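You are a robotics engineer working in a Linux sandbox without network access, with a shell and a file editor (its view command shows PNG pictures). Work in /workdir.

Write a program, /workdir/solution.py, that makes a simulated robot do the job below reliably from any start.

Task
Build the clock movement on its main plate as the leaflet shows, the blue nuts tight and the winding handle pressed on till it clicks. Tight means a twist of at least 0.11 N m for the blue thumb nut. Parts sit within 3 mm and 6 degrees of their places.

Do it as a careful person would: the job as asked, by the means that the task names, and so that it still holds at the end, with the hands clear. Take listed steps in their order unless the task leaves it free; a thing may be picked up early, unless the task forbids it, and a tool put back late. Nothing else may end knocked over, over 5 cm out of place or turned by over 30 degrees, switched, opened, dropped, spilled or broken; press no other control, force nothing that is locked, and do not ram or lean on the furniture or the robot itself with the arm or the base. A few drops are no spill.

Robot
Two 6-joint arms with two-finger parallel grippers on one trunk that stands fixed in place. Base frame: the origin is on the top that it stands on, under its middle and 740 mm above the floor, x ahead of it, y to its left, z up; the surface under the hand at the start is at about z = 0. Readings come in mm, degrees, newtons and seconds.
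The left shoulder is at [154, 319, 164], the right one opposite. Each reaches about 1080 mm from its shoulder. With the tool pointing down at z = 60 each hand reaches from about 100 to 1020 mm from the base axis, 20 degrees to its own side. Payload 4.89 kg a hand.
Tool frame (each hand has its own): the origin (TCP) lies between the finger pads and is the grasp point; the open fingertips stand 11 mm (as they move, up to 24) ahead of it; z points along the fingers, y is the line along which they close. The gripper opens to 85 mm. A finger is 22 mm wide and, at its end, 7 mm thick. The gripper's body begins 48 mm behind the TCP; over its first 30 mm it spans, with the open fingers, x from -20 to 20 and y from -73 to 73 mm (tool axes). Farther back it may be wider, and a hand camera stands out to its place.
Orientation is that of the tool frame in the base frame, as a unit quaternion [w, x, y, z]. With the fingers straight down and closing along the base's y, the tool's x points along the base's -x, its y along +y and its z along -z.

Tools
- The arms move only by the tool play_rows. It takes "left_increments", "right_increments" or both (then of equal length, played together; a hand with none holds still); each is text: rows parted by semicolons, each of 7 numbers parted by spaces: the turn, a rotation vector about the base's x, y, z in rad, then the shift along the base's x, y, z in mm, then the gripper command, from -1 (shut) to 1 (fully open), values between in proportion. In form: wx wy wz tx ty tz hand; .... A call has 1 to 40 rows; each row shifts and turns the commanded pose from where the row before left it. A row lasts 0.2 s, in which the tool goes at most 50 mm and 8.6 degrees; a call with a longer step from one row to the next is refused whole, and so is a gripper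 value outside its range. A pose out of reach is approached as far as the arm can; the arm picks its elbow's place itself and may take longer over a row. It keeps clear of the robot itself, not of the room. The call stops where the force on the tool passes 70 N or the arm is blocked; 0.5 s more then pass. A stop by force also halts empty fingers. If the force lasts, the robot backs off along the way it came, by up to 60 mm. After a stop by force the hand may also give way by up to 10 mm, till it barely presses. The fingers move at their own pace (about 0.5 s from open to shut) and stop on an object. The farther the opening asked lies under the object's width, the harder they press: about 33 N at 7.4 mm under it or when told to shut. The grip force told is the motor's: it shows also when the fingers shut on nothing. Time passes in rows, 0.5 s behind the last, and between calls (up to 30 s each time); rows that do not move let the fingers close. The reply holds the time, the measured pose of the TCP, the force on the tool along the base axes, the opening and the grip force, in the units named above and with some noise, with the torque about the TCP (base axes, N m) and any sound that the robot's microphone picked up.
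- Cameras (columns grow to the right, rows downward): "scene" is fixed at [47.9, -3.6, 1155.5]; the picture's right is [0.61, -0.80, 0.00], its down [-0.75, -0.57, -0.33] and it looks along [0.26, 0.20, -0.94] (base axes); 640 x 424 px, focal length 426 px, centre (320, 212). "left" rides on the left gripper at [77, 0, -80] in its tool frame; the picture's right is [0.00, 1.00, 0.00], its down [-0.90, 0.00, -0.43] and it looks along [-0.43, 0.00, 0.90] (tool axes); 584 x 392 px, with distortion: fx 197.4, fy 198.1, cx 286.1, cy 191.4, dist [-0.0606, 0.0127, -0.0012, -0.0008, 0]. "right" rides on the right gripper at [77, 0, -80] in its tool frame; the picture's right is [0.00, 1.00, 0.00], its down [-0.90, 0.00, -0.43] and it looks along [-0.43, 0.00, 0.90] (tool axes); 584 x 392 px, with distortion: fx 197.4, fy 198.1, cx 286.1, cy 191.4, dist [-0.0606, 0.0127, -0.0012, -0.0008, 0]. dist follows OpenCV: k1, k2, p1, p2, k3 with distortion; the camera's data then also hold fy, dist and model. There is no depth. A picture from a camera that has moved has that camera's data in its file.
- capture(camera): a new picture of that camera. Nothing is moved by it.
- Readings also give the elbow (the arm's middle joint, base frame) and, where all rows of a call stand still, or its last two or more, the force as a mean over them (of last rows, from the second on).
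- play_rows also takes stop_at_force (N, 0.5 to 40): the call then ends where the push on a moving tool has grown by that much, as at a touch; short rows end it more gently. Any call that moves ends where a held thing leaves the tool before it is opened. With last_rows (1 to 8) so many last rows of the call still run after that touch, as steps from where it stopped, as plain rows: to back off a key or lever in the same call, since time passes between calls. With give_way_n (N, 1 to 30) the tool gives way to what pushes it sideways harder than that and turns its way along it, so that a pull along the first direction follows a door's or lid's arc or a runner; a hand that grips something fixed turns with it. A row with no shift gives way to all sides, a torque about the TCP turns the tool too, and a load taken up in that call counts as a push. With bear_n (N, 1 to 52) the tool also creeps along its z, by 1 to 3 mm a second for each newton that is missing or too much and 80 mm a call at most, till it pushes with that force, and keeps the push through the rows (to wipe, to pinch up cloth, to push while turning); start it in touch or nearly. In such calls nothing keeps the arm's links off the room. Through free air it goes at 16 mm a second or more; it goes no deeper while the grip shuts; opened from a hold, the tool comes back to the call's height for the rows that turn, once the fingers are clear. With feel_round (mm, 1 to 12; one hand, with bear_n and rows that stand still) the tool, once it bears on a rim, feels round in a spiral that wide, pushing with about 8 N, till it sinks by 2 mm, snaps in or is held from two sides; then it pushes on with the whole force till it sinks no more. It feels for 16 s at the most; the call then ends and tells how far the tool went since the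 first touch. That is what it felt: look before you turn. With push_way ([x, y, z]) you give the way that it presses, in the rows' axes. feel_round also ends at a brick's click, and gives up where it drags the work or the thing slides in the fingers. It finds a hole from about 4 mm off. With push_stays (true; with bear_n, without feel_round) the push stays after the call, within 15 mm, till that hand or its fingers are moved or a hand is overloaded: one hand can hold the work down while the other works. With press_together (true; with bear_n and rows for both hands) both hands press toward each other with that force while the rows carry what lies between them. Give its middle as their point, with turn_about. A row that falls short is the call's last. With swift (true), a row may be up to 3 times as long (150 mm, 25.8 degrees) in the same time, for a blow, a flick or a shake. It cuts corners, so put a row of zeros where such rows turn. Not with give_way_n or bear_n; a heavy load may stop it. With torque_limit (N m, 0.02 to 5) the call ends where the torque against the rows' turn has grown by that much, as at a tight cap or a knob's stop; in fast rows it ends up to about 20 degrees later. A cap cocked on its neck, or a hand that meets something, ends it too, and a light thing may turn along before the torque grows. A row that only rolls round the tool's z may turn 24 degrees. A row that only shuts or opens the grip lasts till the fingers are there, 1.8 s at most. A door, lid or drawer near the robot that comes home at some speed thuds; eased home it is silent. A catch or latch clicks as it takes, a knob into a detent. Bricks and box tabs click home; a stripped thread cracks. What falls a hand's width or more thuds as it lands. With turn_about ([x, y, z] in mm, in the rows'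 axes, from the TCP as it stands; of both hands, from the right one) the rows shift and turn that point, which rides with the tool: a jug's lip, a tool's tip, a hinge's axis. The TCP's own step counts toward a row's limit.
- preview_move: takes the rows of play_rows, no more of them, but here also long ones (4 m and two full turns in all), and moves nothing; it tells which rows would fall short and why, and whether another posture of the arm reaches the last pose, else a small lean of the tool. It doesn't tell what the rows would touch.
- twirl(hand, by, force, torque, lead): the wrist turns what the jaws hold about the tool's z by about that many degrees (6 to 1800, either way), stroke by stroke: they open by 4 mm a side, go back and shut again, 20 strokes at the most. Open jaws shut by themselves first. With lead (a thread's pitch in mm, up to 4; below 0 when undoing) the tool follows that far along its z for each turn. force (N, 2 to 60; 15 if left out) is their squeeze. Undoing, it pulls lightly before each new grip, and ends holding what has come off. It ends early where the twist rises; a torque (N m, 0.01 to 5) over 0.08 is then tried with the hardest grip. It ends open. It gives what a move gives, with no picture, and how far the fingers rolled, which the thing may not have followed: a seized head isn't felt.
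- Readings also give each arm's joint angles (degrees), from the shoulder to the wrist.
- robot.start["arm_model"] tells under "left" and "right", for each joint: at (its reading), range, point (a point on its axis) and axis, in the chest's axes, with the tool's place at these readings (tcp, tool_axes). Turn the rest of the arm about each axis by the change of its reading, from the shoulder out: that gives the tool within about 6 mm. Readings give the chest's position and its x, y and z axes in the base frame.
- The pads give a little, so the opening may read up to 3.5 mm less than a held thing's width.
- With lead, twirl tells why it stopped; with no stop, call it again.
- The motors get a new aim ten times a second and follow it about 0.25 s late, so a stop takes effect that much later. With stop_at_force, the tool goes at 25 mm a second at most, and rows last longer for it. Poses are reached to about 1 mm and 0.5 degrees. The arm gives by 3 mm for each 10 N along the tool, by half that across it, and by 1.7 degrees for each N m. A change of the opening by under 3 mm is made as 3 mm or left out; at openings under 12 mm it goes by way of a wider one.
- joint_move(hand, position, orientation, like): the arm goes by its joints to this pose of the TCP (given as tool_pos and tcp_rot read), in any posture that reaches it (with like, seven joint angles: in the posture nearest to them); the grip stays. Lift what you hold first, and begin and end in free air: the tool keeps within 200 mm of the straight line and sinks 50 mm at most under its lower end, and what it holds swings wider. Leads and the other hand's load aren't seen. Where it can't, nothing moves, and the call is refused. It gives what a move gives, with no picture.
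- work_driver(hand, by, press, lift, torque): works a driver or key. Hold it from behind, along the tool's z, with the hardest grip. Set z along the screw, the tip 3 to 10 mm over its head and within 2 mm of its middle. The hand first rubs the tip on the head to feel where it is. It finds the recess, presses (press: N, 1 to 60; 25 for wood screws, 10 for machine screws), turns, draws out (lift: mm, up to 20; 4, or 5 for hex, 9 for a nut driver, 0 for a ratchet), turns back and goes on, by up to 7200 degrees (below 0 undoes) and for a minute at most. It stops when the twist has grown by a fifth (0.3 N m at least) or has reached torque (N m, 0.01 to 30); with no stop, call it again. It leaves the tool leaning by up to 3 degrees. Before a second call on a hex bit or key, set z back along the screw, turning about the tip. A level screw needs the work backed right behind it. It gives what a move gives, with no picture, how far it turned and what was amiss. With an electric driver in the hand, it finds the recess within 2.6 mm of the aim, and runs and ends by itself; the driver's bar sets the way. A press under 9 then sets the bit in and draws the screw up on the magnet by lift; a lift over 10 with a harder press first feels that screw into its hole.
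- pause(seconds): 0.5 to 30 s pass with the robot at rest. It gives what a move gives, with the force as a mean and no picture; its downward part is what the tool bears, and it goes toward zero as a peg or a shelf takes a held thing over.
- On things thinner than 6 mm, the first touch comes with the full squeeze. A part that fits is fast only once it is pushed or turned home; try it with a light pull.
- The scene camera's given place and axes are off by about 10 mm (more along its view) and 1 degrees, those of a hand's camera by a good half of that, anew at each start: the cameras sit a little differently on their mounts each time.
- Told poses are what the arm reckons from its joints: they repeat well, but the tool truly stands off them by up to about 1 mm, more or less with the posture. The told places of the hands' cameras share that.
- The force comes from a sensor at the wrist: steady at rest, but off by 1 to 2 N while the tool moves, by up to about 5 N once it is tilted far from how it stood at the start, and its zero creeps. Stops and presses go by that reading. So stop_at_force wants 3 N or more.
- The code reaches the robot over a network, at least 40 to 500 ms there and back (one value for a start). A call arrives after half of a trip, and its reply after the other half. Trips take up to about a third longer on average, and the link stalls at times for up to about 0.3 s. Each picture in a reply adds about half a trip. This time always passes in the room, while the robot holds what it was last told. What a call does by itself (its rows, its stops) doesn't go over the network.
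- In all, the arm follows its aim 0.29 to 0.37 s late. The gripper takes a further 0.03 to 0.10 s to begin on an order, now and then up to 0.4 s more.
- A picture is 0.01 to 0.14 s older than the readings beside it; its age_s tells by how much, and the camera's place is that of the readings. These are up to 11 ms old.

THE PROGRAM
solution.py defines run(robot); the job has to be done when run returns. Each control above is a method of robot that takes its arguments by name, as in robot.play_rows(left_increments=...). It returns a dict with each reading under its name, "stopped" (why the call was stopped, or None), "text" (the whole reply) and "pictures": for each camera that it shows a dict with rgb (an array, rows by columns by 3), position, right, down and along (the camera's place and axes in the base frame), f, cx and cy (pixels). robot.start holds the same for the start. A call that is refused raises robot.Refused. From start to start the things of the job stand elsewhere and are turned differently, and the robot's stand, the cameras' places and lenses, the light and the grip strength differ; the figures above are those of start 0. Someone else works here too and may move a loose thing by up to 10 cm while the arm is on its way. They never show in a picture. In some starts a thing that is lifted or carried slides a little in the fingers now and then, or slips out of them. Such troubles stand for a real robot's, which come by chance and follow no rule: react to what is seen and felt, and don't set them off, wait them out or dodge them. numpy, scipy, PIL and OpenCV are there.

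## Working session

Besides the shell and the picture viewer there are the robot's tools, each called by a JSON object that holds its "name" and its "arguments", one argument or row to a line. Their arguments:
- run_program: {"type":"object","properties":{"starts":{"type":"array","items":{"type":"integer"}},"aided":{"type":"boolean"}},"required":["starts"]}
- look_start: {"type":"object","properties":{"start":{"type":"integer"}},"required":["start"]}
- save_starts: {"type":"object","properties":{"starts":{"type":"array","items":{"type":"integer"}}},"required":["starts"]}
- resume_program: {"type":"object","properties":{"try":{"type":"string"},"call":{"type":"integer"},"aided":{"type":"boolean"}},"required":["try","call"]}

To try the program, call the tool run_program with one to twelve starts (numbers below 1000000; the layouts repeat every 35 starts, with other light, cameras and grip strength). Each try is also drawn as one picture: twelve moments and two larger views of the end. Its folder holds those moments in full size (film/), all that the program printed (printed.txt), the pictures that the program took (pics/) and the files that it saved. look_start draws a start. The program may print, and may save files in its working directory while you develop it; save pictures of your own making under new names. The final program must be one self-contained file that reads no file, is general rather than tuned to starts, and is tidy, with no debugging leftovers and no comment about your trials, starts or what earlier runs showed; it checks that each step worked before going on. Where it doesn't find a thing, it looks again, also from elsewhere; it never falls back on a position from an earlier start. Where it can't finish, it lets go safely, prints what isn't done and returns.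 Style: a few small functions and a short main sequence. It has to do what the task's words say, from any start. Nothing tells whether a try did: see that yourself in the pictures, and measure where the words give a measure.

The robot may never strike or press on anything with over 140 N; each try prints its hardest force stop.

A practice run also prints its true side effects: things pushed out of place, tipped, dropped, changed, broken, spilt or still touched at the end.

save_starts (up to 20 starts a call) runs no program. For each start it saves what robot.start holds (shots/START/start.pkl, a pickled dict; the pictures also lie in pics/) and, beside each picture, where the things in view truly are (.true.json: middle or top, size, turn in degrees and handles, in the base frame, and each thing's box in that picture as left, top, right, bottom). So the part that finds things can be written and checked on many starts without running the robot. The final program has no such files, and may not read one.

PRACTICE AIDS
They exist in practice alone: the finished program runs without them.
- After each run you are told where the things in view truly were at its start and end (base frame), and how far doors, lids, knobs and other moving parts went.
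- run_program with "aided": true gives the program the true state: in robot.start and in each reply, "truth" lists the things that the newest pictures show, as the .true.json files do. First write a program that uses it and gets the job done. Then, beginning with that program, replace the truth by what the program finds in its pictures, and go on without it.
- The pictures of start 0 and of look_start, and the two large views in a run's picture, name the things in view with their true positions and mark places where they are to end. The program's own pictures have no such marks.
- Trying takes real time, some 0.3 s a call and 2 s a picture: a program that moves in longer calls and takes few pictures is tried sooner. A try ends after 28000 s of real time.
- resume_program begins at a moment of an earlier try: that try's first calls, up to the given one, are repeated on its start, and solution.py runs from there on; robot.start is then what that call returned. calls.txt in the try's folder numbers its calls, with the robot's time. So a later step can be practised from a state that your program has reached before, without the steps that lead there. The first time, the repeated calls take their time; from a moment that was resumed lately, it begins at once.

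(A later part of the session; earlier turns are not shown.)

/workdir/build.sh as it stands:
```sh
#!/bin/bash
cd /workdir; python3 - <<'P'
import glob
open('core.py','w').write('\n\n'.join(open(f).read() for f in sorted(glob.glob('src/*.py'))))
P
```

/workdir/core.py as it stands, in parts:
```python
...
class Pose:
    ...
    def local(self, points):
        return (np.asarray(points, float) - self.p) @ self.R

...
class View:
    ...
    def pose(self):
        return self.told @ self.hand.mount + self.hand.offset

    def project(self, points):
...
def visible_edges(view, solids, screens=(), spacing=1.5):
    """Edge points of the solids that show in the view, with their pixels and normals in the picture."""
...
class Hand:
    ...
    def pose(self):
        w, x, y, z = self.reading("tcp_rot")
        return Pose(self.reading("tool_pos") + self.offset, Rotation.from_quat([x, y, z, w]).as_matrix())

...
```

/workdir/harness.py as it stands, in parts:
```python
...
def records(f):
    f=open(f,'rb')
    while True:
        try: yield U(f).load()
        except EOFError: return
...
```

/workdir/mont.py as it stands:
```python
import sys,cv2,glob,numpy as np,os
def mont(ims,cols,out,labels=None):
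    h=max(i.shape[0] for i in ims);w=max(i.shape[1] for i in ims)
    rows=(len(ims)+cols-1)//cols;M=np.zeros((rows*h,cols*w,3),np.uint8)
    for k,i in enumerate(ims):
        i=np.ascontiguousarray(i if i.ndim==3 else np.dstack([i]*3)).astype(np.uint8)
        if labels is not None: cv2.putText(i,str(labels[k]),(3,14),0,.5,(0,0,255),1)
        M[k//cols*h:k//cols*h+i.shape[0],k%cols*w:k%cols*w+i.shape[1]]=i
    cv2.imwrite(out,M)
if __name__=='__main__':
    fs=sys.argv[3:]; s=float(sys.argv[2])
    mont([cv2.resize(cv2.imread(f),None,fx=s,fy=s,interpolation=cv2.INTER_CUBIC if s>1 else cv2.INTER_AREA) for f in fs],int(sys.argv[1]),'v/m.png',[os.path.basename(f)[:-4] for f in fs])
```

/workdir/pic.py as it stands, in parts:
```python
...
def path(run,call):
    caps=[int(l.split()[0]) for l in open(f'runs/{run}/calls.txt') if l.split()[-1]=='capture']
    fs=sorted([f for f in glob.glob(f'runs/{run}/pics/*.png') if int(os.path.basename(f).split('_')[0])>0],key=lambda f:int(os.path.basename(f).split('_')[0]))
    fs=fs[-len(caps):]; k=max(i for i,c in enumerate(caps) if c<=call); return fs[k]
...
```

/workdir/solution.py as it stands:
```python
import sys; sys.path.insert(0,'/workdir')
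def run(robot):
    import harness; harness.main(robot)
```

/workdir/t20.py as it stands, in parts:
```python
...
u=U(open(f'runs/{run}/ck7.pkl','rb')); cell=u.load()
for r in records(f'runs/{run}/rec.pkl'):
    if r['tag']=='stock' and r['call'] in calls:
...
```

{"name": "run_program", "arguments": {
  "starts": [1,2,3,4,7,12,14],
  "aided": true
}}

```text
start 1: the program ran to its end; ended at 2524 s after 1131 calls; force stops 0; side effects: none; picture: runs/044_start1/film.png
truly, at the start (base frame, mm): mainspring barrel middle [105.0, 275.0, 21.0], turned 31.0 degrees; centre wheel middle [206.0, 68.0, 21.0], turned 149.0 degrees; third wheel middle [526.0, 404.0, 21.0], turned -26.0 degrees; fourth wheel middle [276.0, 199.0, 21.0], turned -116.0 degrees; escape wheel middle [121.0, 65.0, 21.0], turned 32.0 degrees; pallet fork middle [184.0, 301.0, 21.0], turned -89.0 degrees; balance wheel middle [360.0, 322.0, 29.0], turned 142.0 degrees; ratchet wheel middle [290.0, 366.0, 14.0], turned -142.0 degrees; barrel bridge middle [345.0, -177.0, 20.0], turned -91.0 degrees; train bridge middle [179.0, -195.0, 20.0], turned -91.0 degrees; brass pillar middle [416.0, 138.0, 30.0], turned 144.0 degrees; brass pillar middle [322.0, 202.0, 13.0], turned -173.0 degrees; brass pillar middle [260.0, -66.0, 22.0], turned -26.0 degrees; brass pillar middle [492.0, 60.0, 30.0], turned -143.0 degrees; blue thumb nut middle [371.0, 126.0, 7.0], turned -157.0 degrees; blue thumb nut middle [487.0, 136.0, 15.0], turned -71.0 degrees
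truly, at the end (base frame, mm): mainspring barrel middle [284.0, 128.0, 49.0], turned 15.0 degrees; centre wheel middle [303.0, 100.0, 49.0], turned -115.0 degrees; third wheel middle [286.0, 74.0, 49.0], turned -26.0 degrees; fourth wheel middle [310.0, 60.0, 49.0], turned -68.0 degrees; escape wheel middle [314.0, 36.0, 49.0], turned 33.0 degrees; pallet fork middle [291.0, 20.0, 49.0], turned 35.0 degrees; balance wheel middle [272.0, 7.0, 49.0], turned 95.0 degrees; ratchet wheel middle [284.0, 128.0, 80.0], turned -141.0 degrees; barrel bridge middle [297.0, 128.0, 72.0], turned -90.0 degrees; train bridge middle [280.0, 31.0, 72.0], turned -90.0 degrees; brass pillar middle [342.0, 106.0, 48.0], turned 146.0 degrees; brass pillar middle [302.0, -17.0, 48.0], turned -27.0 degrees; brass pillar middle [247.0, 80.0, 48.0], turned -170.0 degrees; blue thumb nut middle [247.0, 80.0, 81.0], turned -178.0 degrees; blue thumb nut middle [342.0, 106.0, 81.0], turned 37.0 degrees; blue thumb nut middle [251.0, 156.0, 81.0], turned 19.0 degrees
Trying again: the fork is not where it was thought to be.
Trying again: test drop.
Trying again: test drop.
Trying again: test drop.
Trying again: test drop.
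The movement is built.
rss 393 cpu 184 built 19 calls 1131 sim 2524 real 2213

start 2: the program ran to its end; ended at 1712 s after 932 calls; force stops 0; side effects: none; picture: runs/044_start2/film.png
truly, at the start (base frame, mm): mainspring barrel middle [411.0, 404.0, 27.0], turned -13.0 degrees; centre wheel middle [261.0, 192.0, 21.0], turned 104.0 degrees; third wheel middle [170.0, 215.0, 21.0], turned 6.0 degrees; fourth wheel middle [452.0, 251.0, 29.0], turned -171.0 degrees; escape wheel middle [529.0, 433.0, 21.0], turned -179.0 degrees; pallet fork middle [206.0, 67.0, 21.0], turned -58.0 degrees; balance wheel middle [315.0, 273.0, 29.0], turned -151.0 degrees; ratchet wheel middle [484.0, 335.0, 14.0], turned 175.0 degrees; barrel bridge middle [422.0, -167.0, 20.0], turned -86.0 degrees; train bridge middle [258.0, -200.0, 20.0], turned -86.0 degrees; brass pillar middle [458.0, 168.0, 30.0], turned 48.0 degrees; brass pillar middle [449.0, 36.0, 30.0], turned 32.0 degrees; brass pillar middle [318.0, 191.0, 22.0], turned -136.0 degrees; brass pillar middle [281.0, -34.0, 28.0], turned -69.0 degrees; blue thumb nut middle [385.0, 186.0, 9.0], turned -102.0 degrees; blue thumb nut middle [403.0, 57.0, 15.0], turned -85.0 degrees
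truly, at the end (base frame, mm): mainspring barrel middle [284.0, 128.0, 49.0], turned -73.0 degrees; centre wheel middle [304.0, 100.0, 49.0], turned 108.0 degrees; third wheel middle [286.0, 74.0, 49.0], turned -71.0 degrees; fourth wheel middle [310.0, 60.0, 49.0], turned -94.0 degrees; escape wheel middle [314.0, 36.0, 49.0], turned 6.0 degrees; pallet fork middle [291.0, 20.0, 49.0], turned 35.0 degrees; balance wheel middle [306.0, 76.0, 65.0], turned -157.0 degrees; ratchet wheel middle [484.0, 335.0, 14.0], turned 175.0 degrees; barrel bridge middle [422.0, -167.0, 20.0], turned -86.0 degrees; train bridge middle [258.0, -200.0, 20.0], turned -86.0 degrees; brass pillar middle [458.0, 168.0, 30.0], turned 48.0 degrees; brass pillar middle [449.0, 36.0, 30.0], turned 32.0 degrees; brass pillar middle [318.0, 191.0, 22.0], turned -136.0 degrees; brass pillar middle [281.0, -34.0, 28.0], turned -69.0 degrees; blue thumb nut middle [385.0, 186.0, 9.0], turned -102.0 degrees; blue thumb nut middle [403.0, 57.0, 15.0], turned -85.0 degrees
Trying again: the way was cut short: stopped in row 21 (right hand): the held thing left the tool; the commanded pose is now the measured one.
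Trying again: test drop.
Trying again: test drop.
Stopped: the balance could not be fitted. Not fitted: balance, pillar, pillar, pillar, pillar, barrel bridge, train bridge, nut, nut, nut, nut, ratchet, handle.
rss 439 cpu 184 built 6 calls 932 sim 1712 real 1287

start 3: the program ran to its end; ended at 2727 s after 1272 calls; force stops 0; side effects: none; picture: runs/044_start3/film.png
truly, at the start (base frame, mm): mainspring barrel middle [122.0, 207.0, 21.0], turned -98.0 degrees; centre wheel middle [198.0, -8.0, 18.0], turned 117.0 degrees; third wheel middle [363.0, 192.0, 29.0], turned -169.0 degrees; fourth wheel middle [323.0, 294.0, 29.0], turned -25.0 degrees; escape wheel middle [274.0, 193.0, 29.0], turned -51.0 degrees; pallet fork middle [463.0, 127.0, 29.0], turned -70.0 degrees; balance wheel middle [446.0, 187.0, 29.0], turned 74.0 degrees; ratchet wheel middle [524.0, 234.0, 6.0], turned -151.0 degrees; barrel bridge middle [394.0, -268.0, 20.0], turned -80.0 degrees; train bridge middle [234.0, -317.0, 20.0], turned -80.0 degrees; brass pillar middle [441.0, -144.0, 30.0], turned 101.0 degrees; brass pillar middle [522.0, 308.0, 22.0], turned 17.0 degrees; brass pillar middle [509.0, -83.0, 22.0], turned 149.0 degrees; brass pillar middle [362.0, -115.0, 28.0], turned -45.0 degrees; blue thumb nut middle [154.0, -30.0, 7.0], turned 178.0 degrees; blue thumb nut middle [133.0, 24.0, 7.0], turned 107.0 degrees
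truly, at the end (base frame, mm): mainspring barrel middle [284.0, 28.0, 49.0], turned -129.0 degrees; centre wheel middle [303.0, 0.0, 49.0], turned 97.0 degrees; third wheel middle [286.0, -26.0, 49.0], turned 131.0 degrees; fourth wheel middle [310.0, -40.0, 49.0], turned 11.0 degrees; escape wheel middle [315.0, -64.0, 49.0], turned -37.0 degrees; pallet fork middle [291.0, -80.0, 49.0], turned 35.0 degrees; balance wheel middle [273.0, -94.0, 49.0], turned 44.0 degrees; ratchet wheel middle [284.0, 28.0, 80.0], turned -157.0 degrees; barrel bridge middle [297.0, 28.0, 72.0], turned -90.0 degrees; train bridge middle [280.0, -68.0, 72.0], turned -90.0 degrees; brass pillar middle [251.0, 56.0, 48.0], turned 176.0 degrees; brass pillar middle [247.0, -20.0, 48.0], turned -26.0 degrees; brass pillar middle [342.0, 6.0, 48.0], turned 161.0 degrees; brass pillar middle [302.0, -117.0, 48.0], turned -69.0 degrees; blue thumb nut middle [302.0, -117.0, 81.0], turned 131.0 degrees; blue thumb nut middle [342.0, 6.0, 81.0], turned 75.0 degrees
Trying again: test drop.
Trying again: test drop.
Trying again: test drop.
Trying again: test drop.
Trying again: the grip on the nut missed.
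Trying again: the nut is not where it was thought to be.
The movement is built.
rss 399 cpu 188 built 19 calls 1272 sim 2727 real 2401

start 4: the program ran to its end; ended at 2202 s after 927 calls; force stops 0; side effects: none; picture: runs/044_start4/film.png
truly, at the start (base frame, mm): mainspring barrel middle [77.0, -172.0, 21.0], turned -166.0 degrees; centre wheel middle [115.0, -55.0, 21.0], turned -9.0 degrees; third wheel middle [336.0, -109.0, 29.0], turned 113.0 degrees; fourth wheel middle [203.0, -245.0, 14.0], turned -156.0 degrees; escape wheel middle [331.0, -179.0, 29.0], turned 84.0 degrees; balance wheel middle [529.0, -79.0, 21.0], turned 114.0 degrees; ratchet wheel middle [446.0, -6.0, 14.0], turned -36.0 degrees; barrel bridge middle [306.0, -577.0, 20.0], turned -79.0 degrees; brass pillar middle [360.0, 26.0, 22.0], turned -88.0 degrees; brass pillar middle [223.0, -330.0, 28.0], turned -160.0 degrees; brass pillar middle [448.0, -276.0, 30.0], turned -71.0 degrees; brass pillar middle [514.0, -227.0, 22.0], turned 4.0 degrees; blue thumb nut middle [389.0, -245.0, 15.0], turned 147.0 degrees; blue thumb nut middle [435.0, -379.0, 15.0], turned -167.0 degrees; winding handle middle [386.0, -421.0, 11.0], turned -31.0 degrees; clock movement leaflet middle [633.0, -352.0, 133.0], turned -90.0 degrees
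truly, at the end (base frame, mm): mainspring barrel middle [284.0, -272.0, 49.0], turned -151.0 degrees; centre wheel middle [304.0, -300.0, 49.0], turned -22.0 degrees; third wheel middle [286.0, -326.0, 49.0], turned 173.0 degrees; fourth wheel middle [310.0, -340.0, 49.0], turned -169.0 degrees; escape wheel middle [314.0, -364.0, 49.0], turned 40.0 degrees; pallet fork middle [291.0, -380.0, 49.0], turned 35.0 degrees; balance wheel middle [273.0, -394.0, 49.0], turned 144.0 degrees; ratchet wheel middle [446.0, -6.0, 14.0], turned -36.0 degrees; barrel bridge middle [306.0, -577.0, 20.0], turned -79.0 degrees; train bridge middle [147.0, -629.0, 20.0], turned -79.0 degrees; brass pillar middle [247.0, -320.0, 48.0], turned -41.0 degrees; brass pillar middle [247.0, -291.0, 32.0], turned 178.0 degrees; brass pillar middle [251.0, -244.0, 48.0], turned -63.0 degrees; brass pillar middle [342.0, -294.0, 48.0], turned -174.0 degrees; blue thumb nut middle [178.0, -358.0, 7.0], turned -109.0 degrees; blue thumb nut middle [389.0, -245.0, 15.0], turned 147.0 degrees
Trying again: test drop.
Trying again: test drop.
Trying again: test drop.
Trying again: test drop.
Trying again: no grip on the pillar was found.
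Trying again: no grip on the pillar was found.
Trying again: no grip on the pillar was found.
Trying again: no grip on the pillar was found.
Trying again: no grip on the pillar was found.
Trying again: no grip on the pillar was found.
Trying again: no grip on the pillar was found.
Trying again: no grip on the pillar was found.
Trying again: no grip on the pillar was found.
Stopped: the pillar could not be fitted. Not fitted: pillar, barrel bridge, train bridge, nut, nut, nut, nut, ratchet, handle.
rss 399 cpu 441 built 10 calls 927 sim 2201 real 1903

start 7: the program ran to its end; ended at 1901 s after 1204 calls; force stops 0; side effects: none; picture: runs/044_start7/film.png
truly, at the start (base frame, mm): mainspring barrel middle [195.0, 333.0, 26.0], turned 162.0 degrees; centre wheel middle [258.0, 258.0, 29.0], turned -90.0 degrees; third wheel middle [310.0, 352.0, 29.0], turned -2.0 degrees; fourth wheel middle [396.0, 345.0, 29.0], turned -82.0 degrees; escape wheel middle [306.0, 190.0, 21.0], turned -135.0 degrees; pallet fork middle [465.0, 389.0, 29.0], turned 117.0 degrees; balance wheel middle [162.0, 190.0, 21.0], turned -124.0 degrees; ratchet wheel middle [281.0, 408.0, 10.0], turned -140.0 degrees; barrel bridge middle [337.0, -199.0, 20.0], turned -93.0 degrees; train bridge middle [170.0, -212.0, 20.0], turned -93.0 degrees; brass pillar middle [283.0, -96.0, 22.0], turned -180.0 degrees; brass pillar middle [441.0, 47.0, 30.0], turned -136.0 degrees; brass pillar middle [359.0, 43.0, 28.0], turned -142.0 degrees; brass pillar middle [271.0, -40.0, 28.0], turned 35.0 degrees; blue thumb nut middle [209.0, 103.0, 9.0], turned 83.0 degrees; blue thumb nut middle [492.0, 2.0, 15.0], turned -179.0 degrees
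truly, at the end (base frame, mm): mainspring barrel middle [284.0, 128.0, 49.0], turned -172.0 degrees; centre wheel middle [304.0, 100.0, 49.0], turned -39.0 degrees; third wheel middle [286.0, 74.0, 49.0], turned -56.0 degrees; fourth wheel middle [310.0, 60.0, 49.0], turned -34.0 degrees; escape wheel middle [315.0, 36.0, 49.0], turned -71.0 degrees; pallet fork middle [291.0, 20.0, 49.0], turned 35.0 degrees; balance wheel middle [273.0, 7.0, 49.0], turned 176.0 degrees; ratchet wheel middle [281.0, 408.0, 10.0], turned -140.0 degrees; barrel bridge middle [296.0, 109.0, 67.0], turned -44.0 degrees; train bridge middle [170.0, -212.0, 20.0], turned -93.0 degrees; brass pillar middle [302.0, -17.0, 48.0], turned 124.0 degrees; brass pillar middle [247.0, 80.0, 48.0], turned 178.0 degrees; brass pillar middle [342.0, 106.0, 48.0], turned -112.0 degrees; brass pillar middle [251.0, 156.0, 48.0], turned 66.0 degrees; blue thumb nut middle [209.0, 103.0, 9.0], turned 83.0 degrees; blue thumb nut middle [492.0, 2.0, 15.0], turned -179.0 degrees
Trying again: the way was cut short: stopped in row 8 (right hand): the held thing left the tool; the commanded pose is now the measured one.
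Trying again: the escape is no longer where it was.
Trying again: test drop.
Stopped: the barrel bridge could not be fitted. Not fitted: barrel bridge, train bridge, nut, nut, nut, nut, ratchet, handle.
rss 424 cpu 197 built 11 calls 1204 sim 1901 real 1487

start 12: the program ran to its end; ended at 1115 s after 608 calls; force stops 0; side effects: none; picture: runs/044_start12/film.png
truly, at the start (base frame, mm): mainspring barrel middle [236.0, 214.0, 29.0], turned 79.0 degrees; centre wheel middle [171.0, -30.0, 21.0], turned 95.0 degrees; third wheel middle [309.0, 105.0, 19.0], turned 66.0 degrees; fourth wheel middle [78.0, 90.0, 21.0], turned -14.0 degrees; escape wheel middle [396.0, 153.0, 29.0], turned -2.0 degrees; pallet fork middle [300.0, 282.0, 29.0], turned -109.0 degrees; balance wheel middle [362.0, -116.0, 27.0], turned 89.0 degrees; ratchet wheel middle [245.0, 122.0, 14.0], turned -138.0 degrees; barrel bridge middle [385.0, -259.0, 20.0], turned -91.0 degrees; train bridge middle [219.0, -278.0, 20.0], turned -91.0 degrees; brass pillar middle [523.0, 291.0, 22.0], turned -164.0 degrees; brass pillar middle [370.0, 82.0, 22.0], turned -60.0 degrees; brass pillar middle [507.0, 64.0, 22.0], turned 176.0 degrees; brass pillar middle [454.0, -27.0, 30.0], turned -173.0 degrees; blue thumb nut middle [487.0, -67.0, 15.0], turned 174.0 degrees; blue thumb nut middle [111.0, -76.0, 7.0], turned 47.0 degrees
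truly, at the end (base frame, mm): mainspring barrel middle [284.0, 28.0, 49.0], turned 66.0 degrees; centre wheel middle [304.0, 0.0, 49.0], turned 123.0 degrees; third wheel middle [269.0, -20.0, 45.0], turned -142.0 degrees; fourth wheel middle [78.0, 90.0, 21.0], turned -14.0 degrees; escape wheel middle [396.0, 153.0, 29.0], turned -2.0 degrees; pallet fork middle [300.0, 282.0, 29.0], turned -109.0 degrees; balance wheel middle [362.0, -116.0, 27.0], turned 89.0 degrees; ratchet wheel middle [245.0, 122.0, 14.0], turned -138.0 degrees; barrel bridge middle [385.0, -259.0, 20.0], turned -91.0 degrees; train bridge middle [219.0, -278.0, 20.0], turned -91.0 degrees; brass pillar middle [523.0, 291.0, 22.0], turned -164.0 degrees; brass pillar middle [370.0, 82.0, 22.0], turned -60.0 degrees; brass pillar middle [507.0, 64.0, 22.0], turned 176.0 degrees; brass pillar middle [454.0, -27.0, 30.0], turned -173.0 degrees; blue thumb nut middle [487.0, -67.0, 15.0], turned 174.0 degrees; blue thumb nut middle [111.0, -76.0, 7.0], turned 47.0 degrees
Trying again: test drop.
Stopped: the third could not be fitted. Not fitted: third, fourth, escape, fork, balance, pillar, pillar, pillar, pillar, barrel bridge, train bridge, nut, nut, nut, nut, ratchet, handle.
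rss 444 cpu 151 built 2 calls 608 sim 1115 real 923

start 14: the program ran to its end; ended at 1570 s after 845 calls; force stops 0; side effects: none; picture: runs/044_start14/film.png
truly, at the start (base frame, mm): mainspring barrel middle [59.0, 104.0, 21.0], turned 82.0 degrees; centre wheel middle [101.0, 263.0, 21.0], turned -67.0 degrees; third wheel middle [440.0, 407.0, 21.0], turned 171.0 degrees; fourth wheel middle [288.0, 180.0, 27.0], turned 58.0 degrees; escape wheel middle [261.0, 316.0, 29.0], turned 161.0 degrees; pallet fork middle [464.0, 287.0, 29.0], turned 123.0 degrees; balance wheel middle [331.0, 246.0, 29.0], turned 33.0 degrees; ratchet wheel middle [399.0, 231.0, 14.0], turned -19.0 degrees; barrel bridge middle [445.0, -164.0, 20.0], turned -92.0 degrees; train bridge middle [279.0, -179.0, 20.0], turned -92.0 degrees; brass pillar middle [355.0, -58.0, 22.0], turned -117.0 degrees; brass pillar middle [397.0, 82.0, 30.0], turned 54.0 degrees; brass pillar middle [525.0, 376.0, 22.0], turned 103.0 degrees; brass pillar middle [462.0, 195.0, 22.0], turned 147.0 degrees; blue thumb nut middle [354.0, 181.0, 13.0], turned -42.0 degrees; blue thumb nut middle [524.0, 293.0, 7.0], turned -7.0 degrees
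truly, at the end (base frame, mm): mainspring barrel middle [284.0, 128.0, 49.0], turned 113.0 degrees; centre wheel middle [304.0, 100.0, 49.0], turned -53.0 degrees; third wheel middle [286.0, 74.0, 49.0], turned 172.0 degrees; fourth wheel middle [310.0, 60.0, 49.0], turned -61.0 degrees; escape wheel middle [314.0, 36.0, 49.0], turned 53.0 degrees; pallet fork middle [293.0, 69.0, 61.0], turned -31.0 degrees; balance wheel middle [331.0, 245.0, 29.0], turned 33.0 degrees; ratchet wheel middle [399.0, 231.0, 14.0], turned -19.0 degrees; barrel bridge middle [445.0, -164.0, 20.0], turned -92.0 degrees; train bridge middle [279.0, -179.0, 20.0], turned -92.0 degrees; brass pillar middle [355.0, -58.0, 22.0], turned -117.0 degrees; brass pillar middle [397.0, 82.0, 30.0], turned 54.0 degrees; brass pillar middle [525.0, 376.0, 22.0], turned 103.0 degrees; brass pillar middle [462.0, 195.0, 22.0], turned 147.0 degrees; blue thumb nut middle [524.0, 293.0, 7.0], turned -7.0 degrees; blue thumb nut middle [415.0, -23.0, 15.0], turned -148.0 degrees
Trying again: test drop.
Trying again: test drop.
Stopped: the fork could not be fitted. Not fitted: fork, balance, pillar, pillar, pillar, pillar, barrel bridge, train bridge, nut, nut, nut, nut, ratchet, handle.
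rss 466 cpu 198 built 5 calls 845 sim 1570 real 1218
```

```bash
cd /workdir; for s in 1 2 3 4 7 12 14; do echo "## $s"; grep -A3 TESTDROP runs/044_start$s/log.txt | grep -v "Trying again: test\|^--" | cut -c1-170 | awk '/TESTDROP/{print;k=0;next} {if(k++<1)print}'; done; cat pic.py
```

```text
## 1
[483 860 824] PRINT TESTDROP pillar [-13.3  63.6 153.9]
[500 887 842]  stock 4 ['pillar [392.2  85.5  12.4] t72 su0.79 true[ 0.8  0.5 -0.4] t72', 'nut [370.3 125.4   7.2] t11 su0.81 true[ 0.7  0.6 -0.2] t10'] miss []
[587 1032 938] PRINT TESTDROP pillar [-99.5  46.6  87.4]
[604 1058 953]  stock 4 ['pillar [385.2 200.9  10.8] t78 su0.78 true[-0.2  1.1 -0.8] t102'] miss []
[808 1545 1297] PRINT TESTDROP nut [-36.3  50.4 122.1]
[822 1564 1311]  stock 3 ['nut [341.7 105.4  85.3] t0 su0.72 true[ 0.3  0.6 -0.3] t0', 'nut [370.4 125.2   7. ] t9 su0.79 true[0.6 0.8 0. ] t10'] miss []
[940 2050 1793] PRINT TESTDROP nut [ 86.2  10.6 122.2]
[954 2068 1809]  stock 3 ['nut [301.7 -17.3  85.7] t0 su0.76 '] miss []
## 2
[221 431 490] PRINT TESTDROP third [-59.  -41.6 159. ]
[238 461 511]  stock 4 ['third [179.2 122.4  18.9] t134 su0.58 true[-0.2 -0.4  0.1] t134'] miss []
[489 946 822] PRINT TESTDROP balance [  0.4  12.8 144. ]
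[506 971 837]  stock 4 [] miss ['balance']
## 3
[220 376 414] PRINT TESTDROP third [-86.1  32.1 137.1]
[237 404 432]  stock 4 ['third [324.2  56.5  46.7] t0 su0.70 true[-0.2  0.5  0.3] t0'] miss []
[424 735 688] PRINT TESTDROP pillar [-31.7   7.2 160.8]
[441 761 701]  stock 4 ['pillar [204.4  -7.6   9.3] t80 su0.69 true[-0.4 -0.4 -0.3] t99'] miss []
[667 1147 953] PRINT TESTDROP barrel bridge [ 15.1  45.2 124.5]
[684 1167 974]  stock 4 ['barrel bridge [391.4 -45.8  20.6] t18 su0.77 true[-0.4 -0.2  0.4] t19'] miss []
[811 1384 1126] PRINT TESTDROP nut [-70.5 -54.4 123.1]
[825 1403 1136]  stock 3 ['nut [237.8  40.7  32. ] t0 su0.79 true[-0.8  0.3  1. ] t0'] miss []
## 4
[337 707 675] PRINT TESTDROP fork [ 21.4 -45.9 170. ]
[338 709 676]    * play_rows None thud [ 246.4 -351.   170.1] F [-0.9  1.3  0.1] w 26.2
[505 1084 912] PRINT TESTDROP pillar [-79.5 -42.2 153.8]
[519 1104 925]  stock 3 ['pillar [ 247.  -290.3   32.5] t90 su0.78 true[-0.  -0.7 -0.5] t90'] miss []
[543 1156 957] PRINT TESTDROP pillar [-86.3 -40.8 161.2]
[557 1176 970]  stock 3 ['pillar [ 251.7 -243.5   48.8] t0 su0.63 true[-0.7 -0.5 -0.8] t0'] miss []
[613 1286 1033] PRINT TESTDROP pillar [-35.7  50.4 153.5]
[627 1308 1046]  stock 3 ['pillar [ 342.1 -293.2   49. ] t0 su0.70 true[-0.1 -0.8 -1. ] t0'] miss []
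## 7
[693 1208 1037] PRINT TESTDROP barrel bridge [-22.9  14.  126.7]
[707 1230 1054]  stock 3 [] miss ['barrel bridge']
## 12
[226 393 461] PRINT TESTDROP third [-38.8 -16.8 158.3]
[240 413 476]  stock 3 [] miss ['third']
## 14
[286 549 556] PRINT TESTDROP escape [-91.   17.4 140.1]
[303 577 574]  stock 4 ['escape [335.3 209.9  14.3] t60 su0.56 true[0.7 0.1 0.7] t59'] miss []
[391 757 701] PRINT TESTDROP fork [ 28.   17.3 146.9]
[405 779 720]  stock 3 [] miss ['fork']
"""pic.py cols scale RUN:call ... -> v/m.png (capture at or before that call)"""
import sys,glob,os,cv2
from mont import mont
def path(run,call):
    caps=[int(l.split()[0]) for l in open(f'runs/{run}/calls.txt') if l.split()[-1]=='capture']
    fs=sorted([f for f in glob.glob(f'runs/{run}/pics/*.png') if int(os.path.basename(f).split('_')[0])>0],key=lambda f:int(os.path.basename(f).split('_')[0]))
    fs=fs[-len(caps):]; k=max(i for i,c in enumerate(caps) if c<=call); return fs[k]
if __name__=='__main__':
    s=float(sys.argv[2]); A=[a.split(':') for a in sys.argv[3:]]; fs=[path(r,int(c)) for r,c in A]; print(fs)
    mont([cv2.resize(cv2.imread(f),None,fx=s,fy=s,interpolation=cv2.INTER_CUBIC if s>1 else cv2.INTER_AREA) for f in fs],int(sys.argv[1]),'v/m.png',[c for r,c in A])
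```

```bash
cd /workdir; cat > crop.py <<'E'
"""crop.py run call x y z [half] -> crops of the stock record's views round the point"""
import sys; sys.path.insert(0,'/workdir')
from harness import *
def stock(run,call):
    return next(r for r in records(f'runs/{run}/rec.pkl') if r['tag']=='stock' and r['call']==call)
def crops(views,p,mm=60,size=300,solids=None):
    out=[]
    for v in views:
        c=v.project(np.array(p,float)); h=mm*v.focal[0]/v.pose.local(p)[2]; s=size/2/h
        im=cv2.warpAffine(v.rgb,np.array([[s,0,size/2-s*c[0]],[0,s,size/2-s*c[1]]]),(size,size),flags=cv2.INTER_CUBIC)
        if solids:
            for q in visible_edges(v,solids)[1]: cv2.circle(im,tuple(np.int32((q-c)*s+size/2)),1,(255,0,255),-1)
        out.append(im[...,::-1])
    return out
def sheet(rows,f='v/m.png'):
    n=max(map(len,rows)); cv2.imwrite(f,np.vstack([np.hstack(r+[0*r[0]]*(n-len(r))) for r in rows]))
if __name__=='__main__':
    rows=[]
    for run,call,p in (('044_start2',506,(306,76,65)),('044_start4',519,(247,-291,32)),('044_start7',707,(296,109,67)),('044_start12',240,(269,-20,45)),('044_start14',405,(293,69,61))):
        r=stock(run,call); rows.append(crops(r['views'],p,size=280)); print([(t['name'],t['centre'],t.get('tilt')) for t in r['truth'] if np.linalg.norm(np.subtract(t['centre'],p))<6])
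    sheet(rows)
E
python3 crop.py
```

```text
[('balance wheel', [306.0, 76.0, 65.0], 55)]
[('brass pillar', [247.0, -291.0, 32.0], 90)]
[('barrel bridge', [296.0, 109.0, 67.0], 91)]
[('third wheel', [269.0, -20.0, 45.0], 135)]
[('pallet fork', [293.0, 69.0, 61.0], 87)]
```

View /workdir/v/m.png

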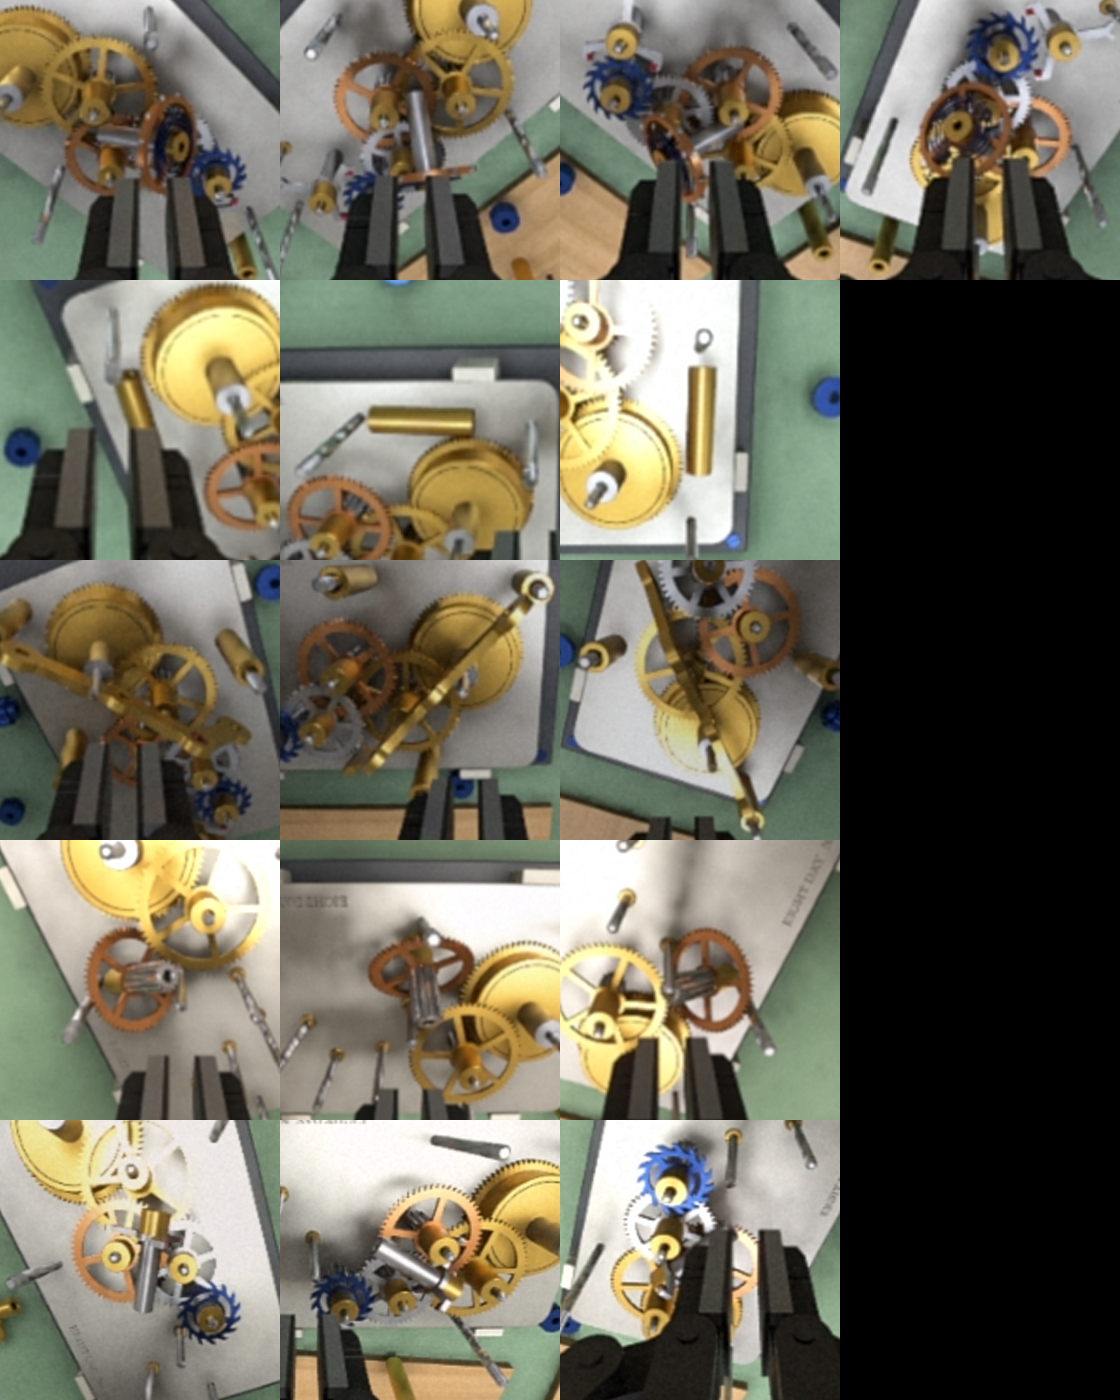

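```bash
cd /workdir; ./build.sh; cp core.py solution.py; cp core.py sol045.py; awk 'length>120' core.py | wc -l
```

```text
0
```

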